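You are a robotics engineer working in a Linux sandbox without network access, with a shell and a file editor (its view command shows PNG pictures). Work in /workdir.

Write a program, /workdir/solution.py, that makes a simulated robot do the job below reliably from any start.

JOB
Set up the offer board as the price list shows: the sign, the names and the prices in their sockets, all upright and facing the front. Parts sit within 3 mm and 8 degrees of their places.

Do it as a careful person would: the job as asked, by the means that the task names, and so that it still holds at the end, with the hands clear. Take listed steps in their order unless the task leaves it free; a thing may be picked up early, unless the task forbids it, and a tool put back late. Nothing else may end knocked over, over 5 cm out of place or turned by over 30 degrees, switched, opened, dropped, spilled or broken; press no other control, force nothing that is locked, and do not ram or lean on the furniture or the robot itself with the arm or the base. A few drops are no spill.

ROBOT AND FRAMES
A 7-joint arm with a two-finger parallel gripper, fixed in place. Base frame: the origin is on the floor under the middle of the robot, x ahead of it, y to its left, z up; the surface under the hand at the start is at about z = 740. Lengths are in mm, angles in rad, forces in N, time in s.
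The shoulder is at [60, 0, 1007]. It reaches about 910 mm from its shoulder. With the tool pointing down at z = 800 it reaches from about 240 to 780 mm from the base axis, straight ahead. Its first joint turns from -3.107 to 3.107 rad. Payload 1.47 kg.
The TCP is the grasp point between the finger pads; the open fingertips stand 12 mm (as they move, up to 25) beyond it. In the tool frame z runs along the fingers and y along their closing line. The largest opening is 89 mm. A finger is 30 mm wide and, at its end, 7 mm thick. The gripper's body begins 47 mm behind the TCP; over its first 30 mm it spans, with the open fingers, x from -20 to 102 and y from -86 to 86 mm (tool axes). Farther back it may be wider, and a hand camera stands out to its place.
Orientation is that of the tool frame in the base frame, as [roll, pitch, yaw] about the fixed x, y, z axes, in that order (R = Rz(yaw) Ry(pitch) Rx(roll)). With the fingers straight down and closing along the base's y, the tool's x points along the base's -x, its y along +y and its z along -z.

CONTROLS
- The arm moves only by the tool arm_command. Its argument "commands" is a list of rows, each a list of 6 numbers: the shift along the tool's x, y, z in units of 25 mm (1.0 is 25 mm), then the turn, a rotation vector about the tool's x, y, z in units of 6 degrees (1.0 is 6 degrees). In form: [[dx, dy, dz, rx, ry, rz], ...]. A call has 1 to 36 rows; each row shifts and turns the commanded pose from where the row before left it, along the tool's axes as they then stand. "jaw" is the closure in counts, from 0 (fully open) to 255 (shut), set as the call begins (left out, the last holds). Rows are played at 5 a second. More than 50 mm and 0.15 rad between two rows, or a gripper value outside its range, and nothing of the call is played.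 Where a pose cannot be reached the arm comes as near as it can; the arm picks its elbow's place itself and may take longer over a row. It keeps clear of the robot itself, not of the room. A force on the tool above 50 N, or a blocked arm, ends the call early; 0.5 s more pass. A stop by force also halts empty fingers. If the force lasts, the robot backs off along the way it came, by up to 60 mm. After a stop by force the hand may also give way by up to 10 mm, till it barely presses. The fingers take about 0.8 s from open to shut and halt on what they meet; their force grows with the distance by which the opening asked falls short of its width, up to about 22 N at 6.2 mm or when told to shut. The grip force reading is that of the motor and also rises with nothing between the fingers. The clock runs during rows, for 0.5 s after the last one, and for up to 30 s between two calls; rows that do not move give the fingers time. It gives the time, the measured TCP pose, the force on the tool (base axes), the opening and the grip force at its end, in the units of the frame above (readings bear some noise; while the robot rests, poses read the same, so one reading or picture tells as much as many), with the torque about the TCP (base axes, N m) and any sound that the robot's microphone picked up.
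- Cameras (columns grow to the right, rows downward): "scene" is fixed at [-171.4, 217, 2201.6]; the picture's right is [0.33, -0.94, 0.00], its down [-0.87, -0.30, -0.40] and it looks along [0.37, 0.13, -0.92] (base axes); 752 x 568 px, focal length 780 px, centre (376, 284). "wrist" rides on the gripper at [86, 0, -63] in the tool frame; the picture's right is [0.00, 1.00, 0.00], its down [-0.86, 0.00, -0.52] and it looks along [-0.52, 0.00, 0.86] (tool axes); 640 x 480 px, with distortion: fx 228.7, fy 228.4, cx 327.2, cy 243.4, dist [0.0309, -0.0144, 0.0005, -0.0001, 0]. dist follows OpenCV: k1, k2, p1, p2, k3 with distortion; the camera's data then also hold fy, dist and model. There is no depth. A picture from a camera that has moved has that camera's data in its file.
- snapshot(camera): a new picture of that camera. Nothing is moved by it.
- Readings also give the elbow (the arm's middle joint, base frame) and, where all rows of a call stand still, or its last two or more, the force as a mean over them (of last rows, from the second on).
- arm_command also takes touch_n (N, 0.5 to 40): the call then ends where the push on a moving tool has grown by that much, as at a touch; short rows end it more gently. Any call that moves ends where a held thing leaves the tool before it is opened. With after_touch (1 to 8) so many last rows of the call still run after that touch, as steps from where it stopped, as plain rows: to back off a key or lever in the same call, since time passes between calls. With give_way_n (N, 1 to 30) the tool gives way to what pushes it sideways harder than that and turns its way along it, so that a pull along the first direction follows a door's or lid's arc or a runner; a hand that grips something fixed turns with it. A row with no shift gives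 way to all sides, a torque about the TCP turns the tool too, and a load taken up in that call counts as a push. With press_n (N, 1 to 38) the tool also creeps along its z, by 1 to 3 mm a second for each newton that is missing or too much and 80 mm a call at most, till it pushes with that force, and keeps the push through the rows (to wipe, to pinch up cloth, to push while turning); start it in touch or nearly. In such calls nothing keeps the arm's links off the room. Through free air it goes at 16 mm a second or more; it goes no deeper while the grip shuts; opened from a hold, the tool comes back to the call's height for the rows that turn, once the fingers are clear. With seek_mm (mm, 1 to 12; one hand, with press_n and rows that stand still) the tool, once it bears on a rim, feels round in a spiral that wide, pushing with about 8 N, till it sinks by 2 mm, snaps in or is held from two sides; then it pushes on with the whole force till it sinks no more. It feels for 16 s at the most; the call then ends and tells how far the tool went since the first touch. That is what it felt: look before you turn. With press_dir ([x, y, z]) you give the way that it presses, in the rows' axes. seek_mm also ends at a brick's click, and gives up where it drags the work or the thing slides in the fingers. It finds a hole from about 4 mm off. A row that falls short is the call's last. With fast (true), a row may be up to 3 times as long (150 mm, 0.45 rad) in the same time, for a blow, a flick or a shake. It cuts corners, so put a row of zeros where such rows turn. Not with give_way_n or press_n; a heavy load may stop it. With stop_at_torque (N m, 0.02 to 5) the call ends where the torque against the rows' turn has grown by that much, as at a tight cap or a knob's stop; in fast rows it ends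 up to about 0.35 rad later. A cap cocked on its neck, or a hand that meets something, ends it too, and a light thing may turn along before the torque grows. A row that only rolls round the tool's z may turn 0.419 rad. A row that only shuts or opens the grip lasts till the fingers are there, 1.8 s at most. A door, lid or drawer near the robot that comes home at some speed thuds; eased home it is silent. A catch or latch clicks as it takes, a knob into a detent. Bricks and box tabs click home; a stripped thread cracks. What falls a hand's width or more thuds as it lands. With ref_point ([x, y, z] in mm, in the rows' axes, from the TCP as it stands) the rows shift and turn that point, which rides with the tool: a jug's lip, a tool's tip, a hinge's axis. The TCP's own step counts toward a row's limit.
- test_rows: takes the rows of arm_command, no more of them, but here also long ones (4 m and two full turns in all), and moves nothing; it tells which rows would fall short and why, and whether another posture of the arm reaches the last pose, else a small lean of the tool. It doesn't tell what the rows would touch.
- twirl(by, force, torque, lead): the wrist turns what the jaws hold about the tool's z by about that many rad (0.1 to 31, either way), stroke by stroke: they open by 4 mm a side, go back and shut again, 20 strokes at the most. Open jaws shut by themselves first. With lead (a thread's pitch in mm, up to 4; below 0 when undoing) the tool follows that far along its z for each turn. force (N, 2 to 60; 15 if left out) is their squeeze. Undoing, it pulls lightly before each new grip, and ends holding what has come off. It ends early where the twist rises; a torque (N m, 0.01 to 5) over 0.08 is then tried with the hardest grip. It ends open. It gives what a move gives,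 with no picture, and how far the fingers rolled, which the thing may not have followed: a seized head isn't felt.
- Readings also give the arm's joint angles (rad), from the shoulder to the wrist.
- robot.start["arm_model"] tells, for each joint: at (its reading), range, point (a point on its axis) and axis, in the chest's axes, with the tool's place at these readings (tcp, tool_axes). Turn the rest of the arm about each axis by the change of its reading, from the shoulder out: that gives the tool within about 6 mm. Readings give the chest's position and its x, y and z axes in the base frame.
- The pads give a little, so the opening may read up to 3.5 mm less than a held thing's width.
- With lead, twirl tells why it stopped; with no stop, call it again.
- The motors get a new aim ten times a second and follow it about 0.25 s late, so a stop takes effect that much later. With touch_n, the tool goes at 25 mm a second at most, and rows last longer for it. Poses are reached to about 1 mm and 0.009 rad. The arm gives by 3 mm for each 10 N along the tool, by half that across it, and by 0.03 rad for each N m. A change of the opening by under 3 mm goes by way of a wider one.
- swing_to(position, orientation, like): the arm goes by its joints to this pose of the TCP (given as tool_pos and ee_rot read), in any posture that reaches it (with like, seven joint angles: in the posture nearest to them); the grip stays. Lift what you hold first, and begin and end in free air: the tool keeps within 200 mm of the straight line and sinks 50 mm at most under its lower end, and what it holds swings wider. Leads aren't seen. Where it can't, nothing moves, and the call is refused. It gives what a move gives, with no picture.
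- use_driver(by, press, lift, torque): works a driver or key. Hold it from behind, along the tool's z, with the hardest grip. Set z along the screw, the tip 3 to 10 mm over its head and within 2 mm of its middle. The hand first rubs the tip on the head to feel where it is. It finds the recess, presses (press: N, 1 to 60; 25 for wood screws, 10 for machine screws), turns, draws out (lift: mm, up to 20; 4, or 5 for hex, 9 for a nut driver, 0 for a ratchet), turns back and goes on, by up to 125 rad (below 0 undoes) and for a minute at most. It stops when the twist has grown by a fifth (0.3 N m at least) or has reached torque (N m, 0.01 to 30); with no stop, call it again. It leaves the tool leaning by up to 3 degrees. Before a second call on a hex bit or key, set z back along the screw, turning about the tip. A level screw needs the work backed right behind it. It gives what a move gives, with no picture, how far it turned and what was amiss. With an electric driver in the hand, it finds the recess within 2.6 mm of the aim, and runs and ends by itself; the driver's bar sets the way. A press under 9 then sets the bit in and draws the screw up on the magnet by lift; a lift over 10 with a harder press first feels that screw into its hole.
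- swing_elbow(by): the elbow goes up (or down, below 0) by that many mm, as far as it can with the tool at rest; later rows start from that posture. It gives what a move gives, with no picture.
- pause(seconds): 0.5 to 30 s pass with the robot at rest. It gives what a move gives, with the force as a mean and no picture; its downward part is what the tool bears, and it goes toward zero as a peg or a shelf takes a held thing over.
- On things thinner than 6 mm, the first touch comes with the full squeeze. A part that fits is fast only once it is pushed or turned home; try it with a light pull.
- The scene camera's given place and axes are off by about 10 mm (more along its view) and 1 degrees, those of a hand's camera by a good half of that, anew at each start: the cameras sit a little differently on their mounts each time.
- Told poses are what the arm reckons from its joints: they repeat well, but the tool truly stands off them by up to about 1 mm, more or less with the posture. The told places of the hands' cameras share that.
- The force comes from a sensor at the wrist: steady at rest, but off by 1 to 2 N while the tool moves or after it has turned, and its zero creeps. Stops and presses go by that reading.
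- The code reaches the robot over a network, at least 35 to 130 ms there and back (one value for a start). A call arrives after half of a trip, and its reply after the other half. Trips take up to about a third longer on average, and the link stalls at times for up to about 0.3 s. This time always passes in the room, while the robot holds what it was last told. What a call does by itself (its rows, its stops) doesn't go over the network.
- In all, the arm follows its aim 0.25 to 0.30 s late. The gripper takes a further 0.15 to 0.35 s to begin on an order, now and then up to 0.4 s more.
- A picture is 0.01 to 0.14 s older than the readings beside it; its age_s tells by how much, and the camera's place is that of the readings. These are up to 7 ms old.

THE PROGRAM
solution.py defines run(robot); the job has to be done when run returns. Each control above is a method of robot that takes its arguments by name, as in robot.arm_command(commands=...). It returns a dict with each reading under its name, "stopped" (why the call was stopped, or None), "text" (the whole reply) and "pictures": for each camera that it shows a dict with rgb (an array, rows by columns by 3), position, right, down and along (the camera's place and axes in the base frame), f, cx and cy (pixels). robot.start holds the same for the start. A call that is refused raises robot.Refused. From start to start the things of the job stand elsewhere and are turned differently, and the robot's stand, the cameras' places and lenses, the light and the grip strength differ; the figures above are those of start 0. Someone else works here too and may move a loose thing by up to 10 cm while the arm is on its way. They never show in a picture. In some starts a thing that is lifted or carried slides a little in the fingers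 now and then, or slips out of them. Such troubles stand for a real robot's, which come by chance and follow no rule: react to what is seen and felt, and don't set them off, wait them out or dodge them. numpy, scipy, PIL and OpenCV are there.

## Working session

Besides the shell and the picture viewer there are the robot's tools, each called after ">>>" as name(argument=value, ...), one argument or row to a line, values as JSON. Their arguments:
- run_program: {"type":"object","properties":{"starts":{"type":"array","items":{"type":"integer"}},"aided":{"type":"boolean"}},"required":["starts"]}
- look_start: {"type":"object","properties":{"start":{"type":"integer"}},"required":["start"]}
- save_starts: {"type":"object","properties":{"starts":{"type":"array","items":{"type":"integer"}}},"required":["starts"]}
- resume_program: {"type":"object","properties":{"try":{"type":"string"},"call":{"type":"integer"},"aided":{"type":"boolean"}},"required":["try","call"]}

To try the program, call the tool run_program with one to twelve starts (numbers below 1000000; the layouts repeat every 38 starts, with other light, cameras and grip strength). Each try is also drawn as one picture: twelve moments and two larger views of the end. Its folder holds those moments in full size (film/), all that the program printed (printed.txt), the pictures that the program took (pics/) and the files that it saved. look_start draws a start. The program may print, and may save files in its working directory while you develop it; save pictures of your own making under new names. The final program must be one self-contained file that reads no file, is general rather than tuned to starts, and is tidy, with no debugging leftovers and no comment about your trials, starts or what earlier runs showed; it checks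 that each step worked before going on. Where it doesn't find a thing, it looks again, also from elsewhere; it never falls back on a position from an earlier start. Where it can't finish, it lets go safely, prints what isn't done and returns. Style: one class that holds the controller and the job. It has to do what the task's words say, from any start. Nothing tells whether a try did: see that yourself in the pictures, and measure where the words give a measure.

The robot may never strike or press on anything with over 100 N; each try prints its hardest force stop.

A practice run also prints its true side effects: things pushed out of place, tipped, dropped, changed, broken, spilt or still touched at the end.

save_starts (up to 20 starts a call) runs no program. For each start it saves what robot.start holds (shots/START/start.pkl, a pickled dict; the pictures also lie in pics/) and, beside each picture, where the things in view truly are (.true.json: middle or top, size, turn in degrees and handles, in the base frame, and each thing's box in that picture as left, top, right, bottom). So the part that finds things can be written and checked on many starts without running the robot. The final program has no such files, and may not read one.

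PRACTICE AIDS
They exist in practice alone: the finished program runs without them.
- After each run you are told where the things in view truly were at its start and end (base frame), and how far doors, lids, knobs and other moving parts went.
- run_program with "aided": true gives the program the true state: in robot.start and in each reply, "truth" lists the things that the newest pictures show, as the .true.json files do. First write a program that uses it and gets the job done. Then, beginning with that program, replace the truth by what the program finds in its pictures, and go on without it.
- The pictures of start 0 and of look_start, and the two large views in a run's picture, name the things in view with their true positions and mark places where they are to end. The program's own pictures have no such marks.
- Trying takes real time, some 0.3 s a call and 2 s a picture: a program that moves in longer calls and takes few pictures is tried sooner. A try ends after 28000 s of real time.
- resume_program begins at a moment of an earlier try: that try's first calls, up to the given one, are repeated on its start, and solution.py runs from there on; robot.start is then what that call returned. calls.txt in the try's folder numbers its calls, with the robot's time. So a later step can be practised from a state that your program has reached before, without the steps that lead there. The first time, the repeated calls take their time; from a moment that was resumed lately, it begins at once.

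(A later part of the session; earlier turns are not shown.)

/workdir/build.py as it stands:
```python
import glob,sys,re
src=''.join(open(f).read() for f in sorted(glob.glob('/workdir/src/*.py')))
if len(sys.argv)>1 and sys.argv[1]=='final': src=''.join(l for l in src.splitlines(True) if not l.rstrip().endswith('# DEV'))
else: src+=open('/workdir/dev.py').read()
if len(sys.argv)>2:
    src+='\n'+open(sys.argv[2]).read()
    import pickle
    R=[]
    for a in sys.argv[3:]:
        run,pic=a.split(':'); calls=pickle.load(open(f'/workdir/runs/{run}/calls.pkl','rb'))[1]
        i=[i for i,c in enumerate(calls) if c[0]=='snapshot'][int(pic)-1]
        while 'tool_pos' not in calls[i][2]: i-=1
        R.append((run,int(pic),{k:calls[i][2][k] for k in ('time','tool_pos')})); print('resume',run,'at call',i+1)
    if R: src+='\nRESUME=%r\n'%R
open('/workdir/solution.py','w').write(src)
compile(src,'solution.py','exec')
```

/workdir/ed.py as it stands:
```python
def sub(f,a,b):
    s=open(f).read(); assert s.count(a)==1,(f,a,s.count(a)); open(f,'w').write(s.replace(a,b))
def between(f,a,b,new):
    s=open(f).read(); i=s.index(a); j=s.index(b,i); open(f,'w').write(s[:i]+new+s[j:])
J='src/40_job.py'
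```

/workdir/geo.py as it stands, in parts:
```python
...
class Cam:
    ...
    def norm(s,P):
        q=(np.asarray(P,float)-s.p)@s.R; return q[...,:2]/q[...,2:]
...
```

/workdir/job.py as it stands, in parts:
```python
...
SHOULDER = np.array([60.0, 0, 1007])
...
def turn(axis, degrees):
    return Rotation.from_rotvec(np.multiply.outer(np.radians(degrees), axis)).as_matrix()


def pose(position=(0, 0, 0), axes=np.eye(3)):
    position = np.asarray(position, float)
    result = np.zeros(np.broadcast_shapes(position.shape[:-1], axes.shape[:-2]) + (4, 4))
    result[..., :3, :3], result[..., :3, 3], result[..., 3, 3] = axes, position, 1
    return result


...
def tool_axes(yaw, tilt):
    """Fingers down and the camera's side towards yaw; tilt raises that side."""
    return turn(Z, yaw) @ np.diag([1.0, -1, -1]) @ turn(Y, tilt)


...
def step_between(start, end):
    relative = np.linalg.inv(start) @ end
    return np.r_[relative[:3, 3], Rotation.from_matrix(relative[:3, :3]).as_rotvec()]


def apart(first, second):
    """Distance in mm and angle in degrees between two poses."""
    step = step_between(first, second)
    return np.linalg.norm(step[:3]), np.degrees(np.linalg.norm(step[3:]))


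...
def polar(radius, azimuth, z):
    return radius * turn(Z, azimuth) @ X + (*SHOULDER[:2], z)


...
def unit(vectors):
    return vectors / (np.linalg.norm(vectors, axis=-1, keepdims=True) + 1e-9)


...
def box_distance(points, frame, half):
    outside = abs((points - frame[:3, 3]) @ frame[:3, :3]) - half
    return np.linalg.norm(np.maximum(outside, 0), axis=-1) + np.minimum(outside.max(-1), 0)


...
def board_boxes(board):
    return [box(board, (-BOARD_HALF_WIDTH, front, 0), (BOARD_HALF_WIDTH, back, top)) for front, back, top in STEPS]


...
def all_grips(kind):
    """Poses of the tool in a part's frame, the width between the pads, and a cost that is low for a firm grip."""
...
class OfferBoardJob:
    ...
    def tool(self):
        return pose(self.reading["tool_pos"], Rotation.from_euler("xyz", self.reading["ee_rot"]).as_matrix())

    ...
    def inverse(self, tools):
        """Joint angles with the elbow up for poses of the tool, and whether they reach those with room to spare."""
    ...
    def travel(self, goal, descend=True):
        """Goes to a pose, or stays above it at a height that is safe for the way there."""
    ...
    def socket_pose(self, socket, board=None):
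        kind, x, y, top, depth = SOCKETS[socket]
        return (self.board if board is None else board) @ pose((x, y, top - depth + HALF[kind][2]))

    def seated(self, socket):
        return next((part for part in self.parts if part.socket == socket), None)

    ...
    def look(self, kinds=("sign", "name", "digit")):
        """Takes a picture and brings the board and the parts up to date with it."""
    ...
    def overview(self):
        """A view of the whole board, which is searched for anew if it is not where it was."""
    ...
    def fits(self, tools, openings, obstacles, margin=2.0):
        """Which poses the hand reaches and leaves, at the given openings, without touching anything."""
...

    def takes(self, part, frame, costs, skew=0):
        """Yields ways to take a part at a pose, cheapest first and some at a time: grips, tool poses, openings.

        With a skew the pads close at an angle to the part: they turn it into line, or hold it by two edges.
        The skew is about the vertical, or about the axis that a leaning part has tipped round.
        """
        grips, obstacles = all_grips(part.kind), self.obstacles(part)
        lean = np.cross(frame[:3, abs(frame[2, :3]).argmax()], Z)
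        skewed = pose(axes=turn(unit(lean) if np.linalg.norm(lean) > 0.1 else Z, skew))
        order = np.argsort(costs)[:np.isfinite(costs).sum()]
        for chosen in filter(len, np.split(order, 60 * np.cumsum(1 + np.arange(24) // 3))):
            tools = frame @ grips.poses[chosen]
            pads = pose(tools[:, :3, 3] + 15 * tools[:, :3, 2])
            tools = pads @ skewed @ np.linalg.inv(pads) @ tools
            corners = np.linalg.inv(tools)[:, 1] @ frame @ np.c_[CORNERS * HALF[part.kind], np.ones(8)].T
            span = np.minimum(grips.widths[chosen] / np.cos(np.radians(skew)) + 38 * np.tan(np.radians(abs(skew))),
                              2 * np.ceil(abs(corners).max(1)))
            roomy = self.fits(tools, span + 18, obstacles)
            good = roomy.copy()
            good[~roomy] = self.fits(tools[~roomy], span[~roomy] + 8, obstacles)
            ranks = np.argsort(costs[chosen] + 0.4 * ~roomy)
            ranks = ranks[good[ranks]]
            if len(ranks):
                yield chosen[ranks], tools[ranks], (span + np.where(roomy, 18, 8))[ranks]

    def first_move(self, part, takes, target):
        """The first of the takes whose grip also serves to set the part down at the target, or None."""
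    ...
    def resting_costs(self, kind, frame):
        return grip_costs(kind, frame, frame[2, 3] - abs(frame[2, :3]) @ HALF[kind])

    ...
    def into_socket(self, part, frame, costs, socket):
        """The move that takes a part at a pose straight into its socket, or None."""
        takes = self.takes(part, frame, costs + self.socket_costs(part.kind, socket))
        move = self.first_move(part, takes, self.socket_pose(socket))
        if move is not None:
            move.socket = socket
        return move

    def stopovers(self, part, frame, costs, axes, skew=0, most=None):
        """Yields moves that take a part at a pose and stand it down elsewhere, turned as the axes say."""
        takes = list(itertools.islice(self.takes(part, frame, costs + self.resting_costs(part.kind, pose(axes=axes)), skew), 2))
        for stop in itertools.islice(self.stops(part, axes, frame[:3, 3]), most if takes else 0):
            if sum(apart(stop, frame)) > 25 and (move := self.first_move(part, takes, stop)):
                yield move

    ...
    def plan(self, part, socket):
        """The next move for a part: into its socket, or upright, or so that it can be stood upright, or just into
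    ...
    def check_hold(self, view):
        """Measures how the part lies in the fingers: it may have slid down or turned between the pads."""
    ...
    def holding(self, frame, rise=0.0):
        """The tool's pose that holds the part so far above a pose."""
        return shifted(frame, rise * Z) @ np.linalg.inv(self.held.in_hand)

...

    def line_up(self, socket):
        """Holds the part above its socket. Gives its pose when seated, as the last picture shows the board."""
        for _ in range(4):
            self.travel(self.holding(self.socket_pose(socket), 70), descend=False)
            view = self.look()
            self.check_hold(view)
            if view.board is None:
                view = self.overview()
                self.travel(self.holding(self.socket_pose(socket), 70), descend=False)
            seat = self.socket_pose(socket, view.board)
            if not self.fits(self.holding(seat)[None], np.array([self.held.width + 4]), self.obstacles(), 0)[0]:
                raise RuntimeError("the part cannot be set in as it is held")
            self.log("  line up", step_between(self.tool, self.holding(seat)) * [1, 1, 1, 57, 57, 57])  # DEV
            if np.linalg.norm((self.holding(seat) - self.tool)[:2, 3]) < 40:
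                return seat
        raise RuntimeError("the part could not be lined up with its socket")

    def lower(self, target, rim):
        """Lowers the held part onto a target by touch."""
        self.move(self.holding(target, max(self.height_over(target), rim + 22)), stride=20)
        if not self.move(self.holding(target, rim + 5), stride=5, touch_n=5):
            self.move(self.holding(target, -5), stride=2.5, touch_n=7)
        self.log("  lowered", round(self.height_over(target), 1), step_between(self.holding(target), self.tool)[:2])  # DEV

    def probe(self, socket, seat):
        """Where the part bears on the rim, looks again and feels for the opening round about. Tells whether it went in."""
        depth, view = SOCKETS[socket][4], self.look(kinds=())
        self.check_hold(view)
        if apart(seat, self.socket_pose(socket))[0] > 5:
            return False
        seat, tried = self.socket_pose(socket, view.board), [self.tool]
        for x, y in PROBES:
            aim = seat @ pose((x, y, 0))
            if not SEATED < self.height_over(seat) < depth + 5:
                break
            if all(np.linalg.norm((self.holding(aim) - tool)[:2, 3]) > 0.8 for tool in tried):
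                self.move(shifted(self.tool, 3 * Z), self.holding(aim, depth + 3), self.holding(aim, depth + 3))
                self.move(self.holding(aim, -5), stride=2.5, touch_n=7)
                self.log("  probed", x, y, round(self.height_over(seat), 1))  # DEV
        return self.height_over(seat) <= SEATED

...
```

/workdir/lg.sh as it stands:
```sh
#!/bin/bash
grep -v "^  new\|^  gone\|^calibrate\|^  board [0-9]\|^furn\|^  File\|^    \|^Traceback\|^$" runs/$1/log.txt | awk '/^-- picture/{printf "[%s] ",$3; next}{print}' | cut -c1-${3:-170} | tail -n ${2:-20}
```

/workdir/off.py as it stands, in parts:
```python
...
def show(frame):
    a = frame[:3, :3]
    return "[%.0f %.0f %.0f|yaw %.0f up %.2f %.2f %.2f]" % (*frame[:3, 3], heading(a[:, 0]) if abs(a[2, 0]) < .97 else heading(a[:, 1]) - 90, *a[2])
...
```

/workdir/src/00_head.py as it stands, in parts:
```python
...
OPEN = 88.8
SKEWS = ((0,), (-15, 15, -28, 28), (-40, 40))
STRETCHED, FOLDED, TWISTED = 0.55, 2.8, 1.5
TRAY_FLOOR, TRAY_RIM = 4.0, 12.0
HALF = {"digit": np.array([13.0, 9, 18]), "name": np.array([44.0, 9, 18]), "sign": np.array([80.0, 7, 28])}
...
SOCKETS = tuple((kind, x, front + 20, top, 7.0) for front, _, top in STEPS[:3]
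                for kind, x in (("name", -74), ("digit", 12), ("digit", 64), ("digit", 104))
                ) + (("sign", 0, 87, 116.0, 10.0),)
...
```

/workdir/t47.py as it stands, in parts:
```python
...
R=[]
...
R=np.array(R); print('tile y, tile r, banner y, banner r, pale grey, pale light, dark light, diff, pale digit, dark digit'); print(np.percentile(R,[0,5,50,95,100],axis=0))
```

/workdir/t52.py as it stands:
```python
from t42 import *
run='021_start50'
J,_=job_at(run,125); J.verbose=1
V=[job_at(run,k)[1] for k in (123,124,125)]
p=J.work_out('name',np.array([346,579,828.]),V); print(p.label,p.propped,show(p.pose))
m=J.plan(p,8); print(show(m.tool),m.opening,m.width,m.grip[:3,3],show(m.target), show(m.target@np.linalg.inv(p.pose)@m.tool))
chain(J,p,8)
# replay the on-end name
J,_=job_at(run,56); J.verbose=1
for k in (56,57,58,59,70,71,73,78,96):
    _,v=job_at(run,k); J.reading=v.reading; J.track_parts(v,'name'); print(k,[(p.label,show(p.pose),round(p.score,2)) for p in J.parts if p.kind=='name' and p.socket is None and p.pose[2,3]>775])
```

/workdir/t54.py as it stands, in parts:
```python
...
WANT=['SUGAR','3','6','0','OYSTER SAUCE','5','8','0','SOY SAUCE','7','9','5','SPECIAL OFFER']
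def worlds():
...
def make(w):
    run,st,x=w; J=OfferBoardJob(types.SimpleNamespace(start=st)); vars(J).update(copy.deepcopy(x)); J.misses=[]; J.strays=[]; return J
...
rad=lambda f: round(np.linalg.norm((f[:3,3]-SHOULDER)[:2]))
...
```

```bash
cd /workdir && cat > t55.py <<'EOF'
from t54 import *
import job
W=worlds(); J=make(W[1])
for st in (.55,.45,.3):
    job.STRETCHED=st
    for z in (780,820,850,880,900,930,970,1000):
        r=np.arange(600,800,2.); T=np.array([pose(polar(x,50,z),tool_axes(50+90,0)) for x in r]); a,g=J.inverse(T)
        print(st,z,r[g].max(),a[g][-1].round(2))
for L in sorted(W):
    J=make(W[L]); f=J.board[:3,1]@unit((J.board[:3,3]-SHOULDER)*(1,1,0))
    print(L,W[L][0],'board',rad(J.board),'facing',round(f,2),'sign',rad(J.socket_pose(12)),'max socket',max(rad(J.socket_pose(s)) for s in range(12)),'max part',max(rad(p.pose) for p in J.parts if p.label in WANT))
EOF
python t55.py
```

```text
0.55 780 722.0 [ 0.87  1.27  0.    0.58 -0.    1.3  -1.57]
0.55 820 720.0 [ 0.87  1.21  0.    0.56 -0.    1.37 -1.57]
0.55 850 716.0 [ 0.87  1.16  0.    0.58 -0.    1.41 -1.57]
0.55 880 710.0 [ 0.87  1.09  0.    0.61 -0.    1.44 -1.57]
0.55 900 706.0 [ 0.87  1.06  0.    0.61 -0.    1.47 -1.57]
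0.55 930 700.0 [ 0.87  1.04  0.    0.56 -0.    1.54 -1.57]
0.55 970 688.0 [ 0.87  0.98  0.    0.55 -0.    1.61 -1.57]
0.55 1000 676.0 [ 0.87  0.91  0.    0.58 -0.    1.64 -1.57]
0.45 780 724.0 [ 0.87  1.32  0.    0.48 -0.    1.34 -1.57]
0.45 820 720.0 [ 0.87  1.21  0.    0.56 -0.    1.37 -1.57]
0.45 850 718.0 [ 0.87  1.21  0.    0.48 -0.    1.45 -1.57]
0.45 880 712.0 [ 0.87  1.13  0.    0.54 -0.    1.47 -1.57]
0.45 900 708.0 [ 0.87  1.1   0.    0.54 -0.    1.5  -1.57]
0.45 930 700.0 [ 0.87  1.04  0.    0.56 -0.    1.54 -1.57]
0.45 970 688.0 [ 0.87  0.98  0.    0.55 -0.    1.61 -1.57]
0.45 1000 678.0 [ 0.87  0.96  0.    0.5  -0.    1.68 -1.57]
0.3 780 726.0 [ 0.87  1.36  0.    0.4  -0.    1.38 -1.57]
0.3 820 724.0 [ 0.87  1.3   0.    0.4  -0.    1.44 -1.57]
0.3 850 720.0 [ 0.87  1.26  0.    0.4  -0.    1.48 -1.57]
0.3 880 714.0 [ 0.87  1.21  0.    0.4  -0.    1.53 -1.57]
0.3 900 710.0 [ 0.87  1.18  0.    0.4  -0.    1.56 -1.57]
0.3 930 704.0 [ 0.87  1.13  0.    0.4  -0.    1.61 -1.57]
0.3 970 692.0 [ 0.87  1.07  0.    0.4  -0.    1.67 -1.57]
0.3 1000 680.0 [ 0.87  1.02  0.    0.4  -0.    1.72 -1.57]
0 020_start38 board 533 facing 1.0 sign 620 max socket 577 max part 782
1 020_start39 board 592 facing 0.99 sign 679 max socket 641 max part 798
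2 020_start40 board 580 facing 0.95 sign 663 max socket 638 max part 811
3 020_start41 board 534 facing 1.0 sign 621 max socket 577 max part 741
4 020_start42 board 524 facing 0.01 sign 532 max socket 604 max part 615
5 020_start43 board 515 facing 0.94 sign 597 max socket 576 max part 762
6 020_start44 board 413 facing 0.95 sign 496 max socket 473 max part 712
7 020_start45 board 689 facing -0.18 sign 679 max socket 779 max part 758
8 020_start46 board 581 facing 0.97 sign 666 max socket 635 max part 760
9 020_start47 board 481 facing 1.0 sign 568 max socket 524 max part 727
10 016_start10 board 632 facing 0.98 sign 717 max socket 684 max part 779
11 024_start49 board 547 facing 0.96 sign 630 max socket 605 max part 758
12 016_start12 board 598 facing 0.98 sign 683 max socket 651 max part 791
13 024_start51 board 543 facing 0.99 sign 630 max socket 590 max part 737
14 024_start52 board 502 facing 0.98 sign 588 max socket 556 max part 660
15 017_start15 board 485 facing 0.21 sign 510 max socket 565 max part 673
16 017_start16 board 502 facing 0.01 sign 510 max socket 581 max part 742
17 017_start17 board 506 facing 0.09 sign 521 max socket 613 max part 735
18 024_start56 board 713 facing -0.09 sign 710 max socket 798 max part 798
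19 019_start57 board 657 facing -0.21 sign 645 max socket 749 max part 824
20 017_start20 board 423 facing 0.99 sign 509 max socket 482 max part 679
21 024_start59 board 617 facing 0.93 sign 699 max socket 679 max part 849
22 024_start60 board 519 facing 1.0 sign 606 max socket 562 max part 774
23 024_start61 board 603 facing 0.07 sign 615 max socket 679 max part 683
24 024_start62 board 507 facing 0.31 sign 541 max socket 617 max part 729
25 024_start63 board 480 facing 1.0 sign 567 max socket 524 max part 680
26 024_start64 board 592 facing 1.0 sign 678 max socket 635 max part 804
27 018_start27 board 636 facing -0.03 sign 639 max socket 747 max part 790
28 017_start28 board 617 facing -0.01 sign 623 max socket 726 max part 787
29 018_start29 board 473 facing 0.98 sign 559 max socket 526 max part 700
30 018_start30 board 482 facing 0.93 sign 564 max socket 544 max part 706
31 018_start31 board 480 facing 0.28 sign 511 max socket 589 max part 655
32 018_start32 board 573 facing -0.45 sign 539 max socket 676 max part 669
33 019_start33 board 549 facing 0.96 sign 633 max socket 607 max part 771
34 018_start34 board 494 facing 1.0 sign 580 max socket 540 max part 648
35 018_start35 board 493 facing 0.99 sign 580 max socket 548 max part 763
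36 018_start36 board 533 facing 0.92 sign 614 max socket 596 max part 789
37 019_start37 board 593 facing 1.0 sign 680 max socket 637 max part 820
```

```bash
cd /workdir && python t39.py 021_start59:19:3; cat > t56.py <<'EOF'
# where parts stand in the real layouts: radius, and place relative to the board
from t54 import *
W=worlds(); R=[]
for L in sorted(W):
    J=make(W[L])
    for p in J.parts:
        if p.label in WANT and rad(p.pose)>740:
            g=all_grips(p.kind); c=g.costs+J.resting_costs(p.kind,p.pose)
            n=sum(len(t[0]) for t in J.takes(p,p.pose,c))
            R.append((n,L,p.label,rad(p.pose),(np.linalg.inv(J.board)@p.pose)[:2,3].round(),round(min(box_distance(p.pose[:3,3],*b) for b in board_boxes(J.board)))))
for r in sorted(R,key=lambda r:r[0])[:24]: print(r)
EOF
python t56.py
```

```text
[539 700 758|yaw 134 up 0.00 0.00 1.00] radius 848.0 in board [9 245 18|yaw -177 up 0.00 0.00 1.00]
  w 18.0 tilt -60.0 n 64 hand 0 ik 0 limb 0 all 0 elbow 0.58
  w 18.0 tilt -50.0 n 63 hand 8 ik 0 limb 0 all 0 elbow 0.54
  w 18.0 tilt -40.0 n 60 hand 60 ik 0 limb 0 all 0 elbow 0.54
  w 18.0 tilt -30.0 n 60 hand 60 ik 0 limb 0 all 0 elbow 0.54
  w 18.0 tilt -20.0 n 73 hand 73 ik 0 limb 0 all 0 elbow 0.54
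  w 18.0 tilt -10.0 n 85 hand 85 ik 0 limb 0 all 0 elbow 0.54
  w 18.0 tilt 10.0 n 85 hand 85 ik 0 limb 0 all 0 elbow 0.54
  w 18.0 tilt 20.0 n 73 hand 73 ik 0 limb 0 all 0 elbow 0.54
  w 18.0 tilt 30.0 n 60 hand 60 ik 0 limb 0 all 0 elbow 0.54
  w 18.0 tilt 40.0 n 60 hand 60 ik 0 limb 0 all 0 elbow 0.54
  w 18.0 tilt 50.0 n 63 hand 63 ik 0 limb 0 all 0 elbow 0.54
  w 18.0 tilt 60.0 n 64 hand 64 ik 0 limb 0 all 0 elbow 0.58
  w 18.0 tilt 70.0 n 63 hand 51 ik 0 limb 0 all 0 elbow 0.62
  w 26.0 tilt -60.0 n 49 hand 0 ik 49 limb 0 all 0 elbow 0.95
  w 26.0 tilt -50.0 n 48 hand 0 ik 48 limb 0 all 0 elbow 1.03
  w 26.0 tilt -40.0 n 48 hand 0 ik 48 limb 5 all 0 elbow 1.0
  w 26.0 tilt -30.0 n 47 hand 0 ik 4 limb 4 all 0 elbow 0.75
  w 26.0 tilt -20.0 n 57 hand 11 ik 0 limb 0 all 0 elbow 0.65
  w 26.0 tilt -10.0 n 67 hand 54 ik 0 limb 0 all 0 elbow 0.59
  w 26.0 tilt 10.0 n 67 hand 67 ik 0 limb 0 all 0 elbow 0.59
  w 26.0 tilt 20.0 n 57 hand 57 ik 0 limb 0 all 0 elbow 0.65
  w 26.0 tilt 30.0 n 47 hand 47 ik 4 limb 4 all 4 elbow 0.74
  w 26.0 tilt 40.0 n 48 hand 33 ik 48 limb 5 all 5 elbow 1.0
  w 26.0 tilt 50.0 n 48 hand 0 ik 48 limb 0 all 0 elbow 1.03
  w 26.0 tilt 60.0 n 49 hand 0 ik 49 limb 0 all 0 elbow 0.95
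  w 26.0 tilt 70.0 n 49 hand 0 ik 49 limb 0 all 0 elbow 1.03
(0, 1, 'SUGAR', 788, array([-59., 189.]), 88)
(0, 12, 'SUGAR', 791, array([-54., 185.]), 84)
(0, 19, 'SUGAR', 824, array([ -37., -327.]), 226)
(0, 27, '3', 790, array([ 115., -223.]), 122)
(0, 33, 'OYSTER SAUCE', 771, array([-224.,  145.]), 104)
(2, 26, '8', 804, array([126., 209.]), 108)
(13, 21, '3', 849, array([  9., 246.]), 145)
(43, 37, 'SOY SAUCE', 820, array([-317.,  163.]), 197)
(44, 8, 'OYSTER SAUCE', 760, array([-210.,  114.]), 81)
(74, 27, 'SUGAR', 761, array([102., 209.]), 108)
(78, 2, 'SUGAR', 811, array([-289.,  113.]), 159)
(90, 10, '8', 779, array([157., 160.]), 65)
(120, 35, '0', 757, array([268., 195.]), 167)
(124, 12, '3', 741, array([248., 149.]), 128)
(135, 1, 'SPECIAL OFFER', 745, array([-285.,   61.]), 155)
(157, 1, '8', 798, array([126., 210.]), 109)
(165, 5, '8', 756, array([-20., 247.]), 146)
(173, 36, 'SOY SAUCE', 789, array([-303.,  111.]), 174)
(181, 11, 'SPECIAL OFFER', 758, array([-245.,  118.]), 116)
(221, 0, '5', 755, array([512.,  50.]), 382)
(236, 21, 'SPECIAL OFFER', 787, array([-281.,   29.]), 151)
(268, 18, 'SOY SAUCE', 749, array([  97., -365.]), 264)
(306, 28, '0', 787, array([ -17., -505.]), 404)
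(312, 21, '6', 761, array([221., 186.]), 124)
```

```bash
cd /workdir && cp -r src tmp/src_024 && cat > e_.py <<'EOF'
from ed import *
H='src/00_head.py'
sub(H,'''SKEWS = ((0,), (-15, 15, -28, 28), (-40, 40))
''','''SKEWS = ([(0, 0)], [(0, 12), (0, -12), (15, 0), (-15, 0), (0, 24), (0, -24), (28, 0), (-28, 0)], [(40, 0), (-40, 0)])
''')
sub(J,'''        With a skew the pads close at an angle to the part: they turn it into line, or hold it by two edges.
        The skew is about the vertical, or about the axis that a leaning part has tipped round.
        """
        grips, obstacles = all_grips(part.kind), self.obstacles(part)
        lean = np.cross(frame[:3, abs(frame[2, :3]).argmax()], Z)
        skewed = pose(axes=turn(unit(lean) if np.linalg.norm(lean) > 0.1 else Z, skew))
''','''        With a skew (degrees of turn about the vertical, and of roll) the pads close at an angle to the part:
        they turn it into line, or hold it by two edges.
        """
        grips, obstacles, angle = all_grips(part.kind), self.obstacles(part), np.radians(np.hypot(*skew))
''')
sub(J,'''            tools = pads @ skewed @ np.linalg.inv(pads) @ tools
''','''            turns = np.radians(skew[0] * Z + skew[1] * unit(np.cross(Z, tools[:, :3, 1])))
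            tools = pads @ pose(axes=Rotation.from_rotvec(turns).as_matrix()) @ np.linalg.inv(pads) @ tools
''')
sub(J,'''            span = np.minimum(grips.widths[chosen] / np.cos(np.radians(skew)) + 38 * np.tan(np.radians(abs(skew))),
                              2 * np.ceil(abs(corners).max(1)))
''','''            span = np.minimum(grips.widths[chosen] / np.cos(angle) + 38 * np.tan(angle), 2 * np.ceil(abs(corners).max(1)))
''')
sub(J,'def takes(self, part, frame, costs, skew=0):','def takes(self, part, frame, costs, skew=(0, 0)):')
sub(J,'def stopovers(self, part, frame, costs, axes, skew=0, most=None):','def stopovers(self, part, frame, costs, axes, skew=(0, 0), most=None):')
sub(J,'''    def seated(self, socket):
''','''    def entry_pose(self, socket, board=None):
        """How a part goes into its socket: at the end of the arm's reach it leans towards the robot, as the play allows."""
        kind, *_, depth = SOCKETS[socket]
        seat, pivot = self.socket_pose(socket, board), pose((depth / 2 - HALF[kind][2]) * Z)
        way = seat[:3, 3] + 350 * Z - SHOULDER
        lean = np.clip((np.linalg.norm(way) - WRIST_REACH) / 5, 0, 7) * (unit(way * (1, 1, 0)) @ seat[:3, 1])
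        return seat @ pivot @ pose(axes=turn(X, lean)) @ np.linalg.inv(pivot)

    def seated(self, socket):
''')
sub(H,'''STRETCHED, FOLDED, TWISTED = 0.55, 2.8, 1.5
''','''WRIST_REACH = 715.0
STRETCHED, FOLDED, TWISTED = 0.55, 2.8, 1.5
''')
sub(J,'move = self.first_move(part, takes, self.socket_pose(socket))','move = self.first_move(part, takes, self.entry_pose(socket))')
between(J,'    def line_up(self, socket):','    def lower(','''    def line_up(self, socket):
        """Holds the part above its socket. Gives the pose to lower it to, as the last picture shows the board."""
        for _ in range(4):
            self.travel(self.holding(self.entry_pose(socket), 70), descend=False)
            view = self.look()
            self.check_hold(view)
            if view.board is None:
                view = self.overview()
                self.travel(self.holding(self.entry_pose(socket), 70), descend=False)
            seat = self.entry_pose(socket, view.board)
            if not self.fits(self.holding(seat)[None], np.array([self.held.width + 4]), self.obstacles(), 0)[0]:
                raise RuntimeError("the part cannot be set in as it is held")
            self.log("  line up", step_between(self.tool, self.holding(seat)) * [1, 1, 1, 57, 57, 57], "lean", round(57 * seat[2, 1], 1))  # DEV
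            if np.linalg.norm((self.holding(seat) - self.tool)[:2, 3]) < 40:
                return seat
        raise RuntimeError("the part could not be lined up with its socket")

''')
sub(J,'''        if apart(seat, self.socket_pose(socket))[0] > 5:
            return False
        seat, tried = self.socket_pose(socket, view.board), [self.tool]
''','''        if apart(seat, self.entry_pose(socket))[0] > 5:
            return False
        seat, tried = self.entry_pose(socket, view.board), [self.tool]
''')
EOF
python e_.py && cat > t57.py <<'EOF'
from t54 import *
W=worlds()
def desc(J,p,s):
    o=''
    for k in range(5):
        m=J.plan(p,s)
        if m is None: return o+'FAIL'
        d=np.degrees(Rotation.from_matrix(m.tool[:3,:3]@(p.pose@m.grip)[:3,:3].T).as_rotvec())
        t=lambda t: round(np.degrees(np.arctan2(t[2,0],-t[2,2])))
        o+=f'({t(m.tool)},{t(m.target@m.grip)} w{m.width:.0f}/{m.opening:.0f}'+(f' turn{d[2]:.0f}' if abs(d[2])>1 else '')+(f' roll{np.hypot(*d[:2]):.0f}' if np.hypot(*d[:2])>1 else '')+(f' lean{57*m.target[2,1]:.1f}' if m.socket is not None and abs(m.target[2,1])>.005 else '')+')'
        p.pose=m.target
        if m.socket is not None: return o
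    return o+'LOOP'
for L in map(int,sys.argv[1:]) if sys.argv[1:] else sorted(W):
    J=make(W[L]); out=[]; t0=time.time()
    for s,w in enumerate(WANT):
        c=[p for p in J.parts if p.label==w and p.socket is None]
        if not c: out.append(w+':none'); continue
        p=c[0]; o=desc(J,p,s); J.seat(p,s)
        if any(k in o for k in ('turn','roll','lean','FAIL','LOOP')): out.append(w[:3]+':'+o)
    if out: print(L,round(time.time()-t0),' '.join(out),flush=True)
EOF
time python t57.py; python t52.py | head -6
```

```text
0 8 SUG:(0,0 w18/44 roll12)(0,0 w18/36)
1 14 SUG:(10,10 w18/55 roll24)(0,0 w18/36)
7 2 SUG:(20,20 w18/36 lean-1.8) OYS:(10,10 w18/36 lean-1.3) SOY:(10,10 w18/36 lean-0.8)
10 1 SPE:(20,20 w14/32 lean6.7)
12 11 SUG:(10,10 w18/55 roll24)(0,0 w18/36) SPE:(20,20 w14/32 lean0.3)
18 5 SUG:(-20,-20 w18/36 lean-1.3) 3:(0,0 w18/36 lean-0.3) OYS:(0,0 w18/36)(20,20 w18/36 lean-0.8)
19 16 SUG:(-40,-40 w18/59 turn-28)(-10,-10 w18/36 lean-2.0) OYS:(-40,50 w36/44)(-20,70 w18/36)(-10,-10 w18/36 lean-1.5) SOY:(10,10 w18/36 lean-0.8)
21 4 SPE:(30,30 w14/32 lean3.2)
27 9 3:(20,20 w26/53 roll12)(0,0 w18/36) 0:(10,10 w18/36 lean-1.0) 0:(10,10 w18/26 lean-0.4)
28 2 0:(10,10 w18/36 lean-0.4)
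33 7 OYS:(0,0 w18/44 roll12)(0,0 w18/36)
  pinpoint name [346 579 828|yaw -45 up 0.00 0.94 0.34] 0.96 0.29
SOY SAUCE True [346 579 828|yaw -45 up 0.00 0.94 0.34]
[331 594 847|yaw 134 up -0.34 0.07 -0.94] 54.0 36.0 [-20.88  19.4    0.  ] [542 349 789|yaw -144 up -1.00 0.00 0.00] [548 331 809|yaw 102 up 0.94 -0.00 -0.34]
   1.0 s tilt -20 -> 70 w 36.0 open 54 grip [-20.88  19.4    0.  ] to None [542 349 789|yaw -144 up -1.00 0.00 0.00]
   0.1 s tilt 70 -> -20 w 18.0 open 36 grip [-5.13  0.   25.1 ] to 8 [350 584 831|yaw -45 up 0.00 0.00 1.00]
56 [('OYSTER SAUCE', '[224 414 785|yaw -67 up -1.00 -0.00 -0.00]', 2.0)]
real	2m9.754s
user	2m6.246s
sys	0m0.979s
```

```bash
cd /workdir && python - <<'EOF'
from ed import *
sub(J,'''* (unit(way * (1, 1, 0)) @ seat[:3, 1])''','''* round(unit(way * (1, 1, 0)) @ seat[:3, 1])''')
EOF
python - <<'EOF'
from t54 import *
W=worlds(); J=make(W[0])
for p in J.parts:
    if p.kind!='digit': print(p.label,show(p.pose),rad(p.pose),(np.linalg.inv(J.board)@p.pose)[:2,3].round())
p=[p for p in J.parts if p.label=='SUGAR'][0]; c=all_grips('name').costs+J.resting_costs('name',p.pose)
print(sum(len(t[0]) for t in J.takes(p,p.pose,c)))
EOF
./lg.sh 020_start38 400 | grep -A3 "serve 0"; ./lg.sh 020_start39 400 | grep -A5 "serve 0"
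```

```text
SPECIAL OFFER [264 646 773|yaw -45 up 0.00 0.00 1.00] 677 [-280.   69.]
SOY SAUCE [245 561 763|yaw 66 up 0.00 0.00 1.00] 591 [-233.   -5.]
OYSTER SAUCE [190 337 759|yaw -47 up 0.00 0.00 1.00] 361 [-114. -202.]
SUGAR [349 662 759|yaw -23 up 0.00 0.00 1.00] 722 [-231.  140.]
VINEGAR [129 553 762|yaw -51 up 0.00 -0.00 1.00] 557 [-310.  -93.]
0
[12] serve 0 SUGAR [349 662 758|yaw -23 up -0.00 -0.00 1.00]
[13] move [352 660 776|yaw -38 up -0.17 0.00 -0.98] open 47 to None [171 610 762|yaw 80 up 0.00 0.00 1.00] grip [ 2.6  0.  17.8]
picked 17.9 18.0
[14]   hold 0.92 [-1.2  0.2  1. ] 0.1
--
serve 0 SUGAR [171 610 763|yaw 79 up -0.00 0.00 1.00]
[15] move [171 611 784|yaw 80 up -0.00 -0.00 -1.00] open 36 to 0  grip [ 0.  0. 22.]
picked 17.9 18.0
[16]   hold 0.88 [ 0.4 -0.2  1.7] 0.2
[13] serve 0 SUGAR [507 650 759|yaw 3 up 0.00 -0.00 1.00]
[14] move [520 648 784|yaw 43 up 0.34 -0.00 -0.94] open 73 to None [551 290 763|yaw 31 up 0.00 0.00 1.00] grip [10.9  0.  25.1]
picked 18.0 18.0
[15]   hold UNSEEN
  lowered -2.1 [ 0.3 -0.6]
serve 0 SUGAR [552 291 761|yaw 30 up -0.00 -0.00 1.00]
[16] move [544 287 785|yaw 30 up -0.00 -0.00 -1.00] open 36 to 0  grip [ 0.  0. 22.]
picked 18.0 18.0
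[17]   hold 0.92 [-0.7 -0.9 -0.2] 0.3
  line up [  0.2   1.4 151.3  -0.1   0.3   0.3]
  lowered 0.6 [0.2 0.1]
```

```bash
cd /workdir && cat > exp5.py <<'EOF'
WRIST_REACH = 0.0
EOF
python build.py exp exp5.py
```

```text
(no output)
```

>>> run_program(
  starts=[76,77,86,88,65,71],
  aided=true,
)

```text
start 76: the program ran to its end; ended at 631 s after 344 calls; force stops 0; side effects: none; picture: runs/025_start76/film.png
truly, at the start (base frame, mm): offer board middle [414.0, 400.0, 798.0], turned -45.0 degrees; offer sign middle [264.0, 646.0, 772.0], turned -45.0 degrees; soy sauce name block middle [245.0, 561.0, 762.0], turned 66.0 degrees; number seven block middle [416.0, 138.0, 758.0], turned 18.0 degrees; number nine block middle [275.0, 241.0, 758.0], turned 101.0 degrees; number five block middle [382.0, 220.0, 758.0], turned 97.0 degrees; oyster sauce name block middle [190.0, 337.0, 758.0], turned -47.0 degrees; number five block middle [811.0, 73.0, 758.0], turned -56.0 degrees; number eight block middle [693.0, 459.0, 758.0], turned -178.0 degrees; number zero block middle [350.0, 175.0, 758.0], turned 150.0 degrees; sugar name block middle [349.0, 662.0, 758.0], turned -23.0 degrees; number three block middle [607.0, 422.0, 758.0], turned -156.0 degrees; number six block middle [501.0, 268.0, 758.0], turned 54.0 degrees; number zero block middle [702.0, -38.0, 758.0], turned 78.0 degrees; number two block middle [530.0, 127.0, 762.0], turned -64.0 degrees; number one block middle [618.0, 132.0, 762.0], turned -44.0 degrees
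truly, at the end (base frame, mm): offer board middle [414.0, 400.0, 798.0], turned -45.0 degrees; offer sign middle [475.0, 462.0, 874.0], turned -45.0 degrees; soy sauce name block middle [386.0, 477.0, 831.0], turned -45.0 degrees; number seven block middle [446.0, 416.0, 831.0], turned -45.0 degrees; number nine block middle [484.0, 379.0, 831.0], turned -45.0 degrees; number five block middle [405.0, 375.0, 799.0], turned -45.0 degrees; oyster sauce name block middle [345.0, 435.0, 799.0], turned -45.0 degrees; number five block middle [512.0, 351.0, 831.0], turned -46.0 degrees; number eight block middle [443.0, 338.0, 799.0], turned -44.0 degrees; number zero block middle [430.0, 268.0, 767.0], turned -45.0 degrees; sugar name block middle [304.0, 394.0, 767.0], turned -45.0 degrees; number three block middle [364.0, 334.0, 767.0], turned -45.0 degrees; number six block middle [402.0, 298.0, 767.0], turned -44.0 degrees; number zero block middle [471.0, 310.0, 799.0], turned -45.0 degrees; vinegar name block middle [129.0, 553.0, 762.0], turned -51.0 degrees; name tray middle [187.0, 569.0, 746.0], turned -45.0 degrees
The offer board is set up.
cpu 45 s, robot 631 s, 68 pictures

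start 77: the program ran to its end; ended at 657 s after 376 calls; force stops 0; side effects: none; picture: runs/025_start77/film.png
truly, at the start (base frame, mm): offer board middle [415.0, 473.0, 798.0], turned -45.0 degrees; offer sign middle [257.0, 719.0, 772.0], turned -34.0 degrees; soy sauce name block middle [232.0, 572.0, 762.0], turned 71.0 degrees; number seven block middle [313.0, 333.0, 758.0], turned -37.0 degrees; number nine block middle [528.0, 60.0, 758.0], turned -144.0 degrees; number five block middle [635.0, 386.0, 758.0], turned 154.0 degrees; oyster sauce name block middle [241.0, 380.0, 758.0], turned -79.0 degrees; number five block middle [814.0, 87.0, 758.0], turned -167.0 degrees; number eight block middle [653.0, 534.0, 758.0], turned -12.0 degrees; number zero block middle [723.0, 152.0, 758.0], turned 146.0 degrees; sugar name block middle [507.0, 649.0, 758.0], turned 3.0 degrees; number three block middle [380.0, 292.0, 758.0], turned -48.0 degrees; number six block middle [566.0, 25.0, 758.0], turned 15.0 degrees; number zero block middle [349.0, 238.0, 758.0], turned 27.0 degrees; number two block middle [516.0, 198.0, 762.0], turned -65.0 degrees; number tray middle [583.0, 223.0, 746.0], turned -45.0 degrees
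truly, at the end (base frame, mm): offer board middle [415.0, 473.0, 798.0], turned -45.0 degrees; offer sign middle [477.0, 535.0, 874.0], turned -45.0 degrees; soy sauce name block middle [388.0, 551.0, 831.0], turned -45.0 degrees; number seven block middle [448.0, 490.0, 831.0], turned -45.0 degrees; number nine block middle [485.0, 453.0, 831.0], turned -45.0 degrees; number five block middle [408.0, 448.0, 799.0], turned -45.0 degrees; oyster sauce name block middle [347.0, 510.0, 799.0], turned -45.0 degrees; number five block middle [514.0, 424.0, 831.0], turned -45.0 degrees; number eight block middle [445.0, 412.0, 799.0], turned -45.0 degrees; number zero block middle [472.0, 383.0, 799.0], turned -45.0 degrees; sugar name block middle [306.0, 469.0, 767.0], turned -45.0 degrees; number three block middle [366.0, 408.0, 767.0], turned -45.0 degrees; number six block middle [404.0, 370.0, 767.0], turned -45.0 degrees; number zero block middle [432.0, 342.0, 767.0], turned -45.0 degrees; number two block middle [516.0, 198.0, 762.0], turned -65.0 degrees; number tray middle [583.0, 223.0, 746.0], turned -45.0 degrees
'SUGAR': something is in the way where the part is to be put down
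The offer board is set up.
cpu 66 s, robot 657 s, 78 pictures

start 86: the program ran to its end; ended at 558 s after 306 calls; force stops 0; side effects: none; picture: runs/025_start86/film.png
truly, at the start (base frame, mm): offer board middle [437.0, 506.0, 798.0], turned -49.0 degrees; offer sign middle [264.0, 716.0, 772.0], turned -45.0 degrees; soy sauce name block middle [175.0, 558.0, 762.0], turned -150.0 degrees; number seven block middle [547.0, 320.0, 762.0], turned 124.0 degrees; number nine block middle [777.0, 117.0, 758.0], turned 74.0 degrees; number five block middle [647.0, 27.0, 758.0], turned -109.0 degrees; oyster sauce name block middle [230.0, 402.0, 758.0], turned -18.0 degrees; number five block middle [709.0, 91.0, 758.0], turned -18.0 degrees; number eight block middle [661.0, 495.0, 758.0], turned 94.0 degrees; number zero block middle [364.0, 334.0, 758.0], turned -121.0 degrees; sugar name block middle [136.0, 453.0, 758.0], turned 161.0 degrees; number three block middle [306.0, 335.0, 758.0], turned 27.0 degrees; number six block middle [356.0, 256.0, 758.0], turned -127.0 degrees; number zero block middle [401.0, 153.0, 758.0], turned 6.0 degrees; vinegar name block middle [129.0, 624.0, 762.0], turned -51.0 degrees; name tray middle [187.0, 640.0, 746.0], turned -45.0 degrees
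truly, at the end (base frame, mm): offer board middle [437.0, 506.0, 798.0], turned -49.0 degrees; offer sign middle [503.0, 564.0, 874.0], turned -49.0 degrees; soy sauce name block middle [414.0, 585.0, 831.0], turned -49.0 degrees; number seven block middle [471.0, 521.0, 831.0], turned -49.0 degrees; number nine block middle [506.0, 481.0, 831.0], turned -49.0 degrees; number five block middle [533.0, 451.0, 831.0], turned -49.0 degrees; oyster sauce name block middle [371.0, 546.0, 799.0], turned -49.0 degrees; number five block middle [428.0, 482.0, 799.0], turned -48.0 degrees; number eight block middle [463.0, 442.0, 799.0], turned -49.0 degrees; number zero block middle [445.0, 374.0, 767.0], turned -48.0 degrees; sugar name block middle [327.0, 508.0, 767.0], turned -49.0 degrees; number three block middle [385.0, 443.0, 767.0], turned -48.0 degrees; number six block middle [419.0, 404.0, 767.0], turned -48.0 degrees; number zero block middle [489.0, 412.0, 799.0], turned -49.0 degrees; number two block middle [516.0, 198.0, 762.0], turned -65.0 degrees; number tray middle [583.0, 223.0, 746.0], turned -45.0 degrees
The offer board is set up.
cpu 33 s, robot 558 s, 60 pictures

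start 88: the program ran to its end; ended at 675 s after 385 calls; force stops 0; side effects: none; picture: runs/025_start88/film.png
truly, at the start (base frame, mm): offer board middle [378.0, 506.0, 798.0], turned -45.0 degrees; offer sign middle [215.0, 745.0, 772.0], turned -50.0 degrees; soy sauce name block middle [137.0, 713.0, 762.0], turned -166.0 degrees; number seven block middle [354.0, 260.0, 758.0], turned -5.0 degrees; number nine block middle [397.0, 160.0, 758.0], turned -86.0 degrees; number five block middle [358.0, 331.0, 758.0], turned -178.0 degrees; oyster sauce name block middle [70.0, 585.0, 762.0], turned -46.0 degrees; number five block middle [462.0, 132.0, 758.0], turned 93.0 degrees; number eight block middle [420.0, 203.0, 758.0], turned -177.0 degrees; number zero block middle [587.0, 448.0, 758.0], turned -36.0 degrees; sugar name block middle [470.0, 676.0, 758.0], turned -161.0 degrees; number three block middle [659.0, 437.0, 758.0], turned 25.0 degrees; number six block middle [564.0, 363.0, 762.0], turned -21.0 degrees; number zero block middle [323.0, 300.0, 758.0], turned 157.0 degrees; vinegar name block middle [72.0, 665.0, 762.0], turned -56.0 degrees; name tray middle [132.0, 676.0, 746.0], turned -50.0 degrees
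truly, at the end (base frame, mm): offer board middle [378.0, 506.0, 798.0], turned -45.0 degrees; offer sign middle [440.0, 568.0, 874.0], turned -45.0 degrees; soy sauce name block middle [351.0, 582.0, 831.0], turned -45.0 degrees; number seven block middle [411.0, 522.0, 831.0], turned -45.0 degrees; number nine block middle [449.0, 485.0, 831.0], turned -45.0 degrees; number five block middle [371.0, 481.0, 799.0], turned -45.0 degrees; oyster sauce name block middle [309.0, 542.0, 799.0], turned -45.0 degrees; number five block middle [476.0, 457.0, 831.0], turned -45.0 degrees; number eight block middle [407.0, 444.0, 799.0], turned -44.0 degrees; number zero block middle [436.0, 416.0, 799.0], turned -45.0 degrees; sugar name block middle [268.0, 501.0, 767.0], turned -45.0 degrees; number three block middle [330.0, 440.0, 767.0], turned -45.0 degrees; number six block middle [367.0, 403.0, 767.0], turned -45.0 degrees; number zero block middle [394.0, 374.0, 767.0], turned -45.0 degrees; number two block middle [481.0, 233.0, 762.0], turned -65.0 degrees; number tray middle [548.0, 258.0, 746.0], turned -45.0 degrees
The offer board is set up.
cpu 61 s, robot 675 s, 76 pictures

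start 65: the program ran to its end; ended at 680 s after 366 calls; force stops 0; side effects: none; picture: runs/025_start65/film.png
truly, at the start (base frame, mm): offer board middle [472.0, 481.0, 798.0], turned 51.0 degrees; offer sign middle [264.0, 716.0, 772.0], turned -45.0 degrees; soy sauce name block middle [243.0, 393.0, 758.0], turned -156.0 degrees; number seven block middle [528.0, 249.0, 762.0], turned 22.0 degrees; number nine block middle [606.0, 11.0, 758.0], turned -11.0 degrees; number five block middle [255.0, 335.0, 758.0], turned -133.0 degrees; oyster sauce name block middle [147.0, 427.0, 758.0], turned -19.0 degrees; number five block middle [314.0, 333.0, 758.0], turned -114.0 degrees; number eight block middle [577.0, 304.0, 762.0], turned 1.0 degrees; number zero block middle [670.0, 35.0, 758.0], turned 69.0 degrees; sugar name block middle [376.0, 692.0, 758.0], turned -72.0 degrees; number three block middle [721.0, 432.0, 758.0], turned 56.0 degrees; number six block middle [390.0, 221.0, 758.0], turned 135.0 degrees; number zero block middle [492.0, 273.0, 762.0], turned 54.0 degrees; number two block middle [523.0, 193.0, 762.0], turned -65.0 degrees; number one block middle [612.0, 196.0, 762.0], turned -45.0 degrees
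truly, at the end (base frame, mm): offer board middle [472.0, 481.0, 798.0], turned 51.0 degrees; offer sign middle [403.0, 536.0, 874.0], turned 51.0 degrees; soy sauce name block middle [399.0, 446.0, 831.0], turned 52.0 degrees; number seven block middle [452.0, 512.0, 831.0], turned 52.0 degrees; number nine block middle [484.0, 553.0, 831.0], turned 52.0 degrees; number five block middle [510.0, 585.0, 831.0], turned 51.0 degrees; oyster sauce name block middle [444.0, 409.0, 799.0], turned 51.0 degrees; number five block middle [497.0, 477.0, 799.0], turned 51.0 degrees; number eight block middle [530.0, 518.0, 799.0], turned 51.0 degrees; number zero block middle [556.0, 548.0, 799.0], turned 51.0 degrees; sugar name block middle [489.0, 373.0, 767.0], turned 51.0 degrees; number three block middle [543.0, 441.0, 767.0], turned 51.0 degrees; number six block middle [576.0, 481.0, 767.0], turned 51.0 degrees; number zero block middle [601.0, 512.0, 767.0], turned 51.0 degrees; number two block middle [523.0, 193.0, 762.0], turned -65.0 degrees; number tray middle [590.0, 217.0, 746.0], turned -45.0 degrees
The offer board is set up.
cpu 51 s, robot 680 s, 65 pictures

start 71: the program ran to its end; ended at 671 s after 373 calls; force stops 0; side effects: none; picture: runs/025_start71/film.png
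truly, at the start (base frame, mm): offer board middle [345.0, 469.0, 798.0], turned -47.0 degrees; offer sign middle [193.0, 716.0, 772.0], turned -45.0 degrees; soy sauce name block middle [139.0, 428.0, 758.0], turned 177.0 degrees; number seven block middle [581.0, 276.0, 762.0], turned -19.0 degrees; number nine block middle [489.0, 343.0, 762.0], turned -98.0 degrees; number five block middle [609.0, 40.0, 758.0], turned 41.0 degrees; oyster sauce name block middle [299.0, 733.0, 758.0], turned -40.0 degrees; number five block middle [564.0, 21.0, 758.0], turned 22.0 degrees; number eight block middle [294.0, 264.0, 758.0], turned 55.0 degrees; number zero block middle [355.0, 174.0, 758.0], turned -88.0 degrees; sugar name block middle [133.0, 699.0, 762.0], turned -48.0 degrees; number three block middle [494.0, 606.0, 758.0], turned 128.0 degrees; number six block middle [243.0, 334.0, 758.0], turned 67.0 degrees; number zero block middle [663.0, 105.0, 758.0], turned -169.0 degrees; vinegar name block middle [58.0, 624.0, 762.0], turned -51.0 degrees; name tray middle [117.0, 640.0, 746.0], turned -45.0 degrees
truly, at the end (base frame, mm): offer board middle [345.0, 470.0, 798.0], turned -47.0 degrees; offer sign middle [410.0, 528.0, 874.0], turned -47.0 degrees; soy sauce name block middle [321.0, 548.0, 831.0], turned -48.0 degrees; number seven block middle [380.0, 484.0, 831.0], turned -47.0 degrees; number nine block middle [414.0, 446.0, 831.0], turned -47.0 degrees; number five block middle [441.0, 417.0, 831.0], turned -48.0 degrees; oyster sauce name block middle [278.0, 509.0, 799.0], turned -48.0 degrees; number five block middle [337.0, 444.0, 799.0], turned -48.0 degrees; number eight block middle [371.0, 407.0, 799.0], turned -48.0 degrees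; number zero block middle [356.0, 338.0, 767.0], turned -48.0 degrees; sugar name block middle [235.0, 470.0, 767.0], turned -48.0 degrees; number three block middle [294.0, 406.0, 767.0], turned -47.0 degrees; number six block middle [329.0, 368.0, 767.0], turned -48.0 degrees; number zero block middle [399.0, 377.0, 799.0], turned -48.0 degrees; number two block middle [445.0, 198.0, 762.0], turned -65.0 degrees; vinegar name block middle [58.0, 624.0, 762.0], turned -51.0 degrees
'6': the part slipped out of the fingers
The offer board is set up.
cpu 48 s, robot 671 s, 69 pictures
```

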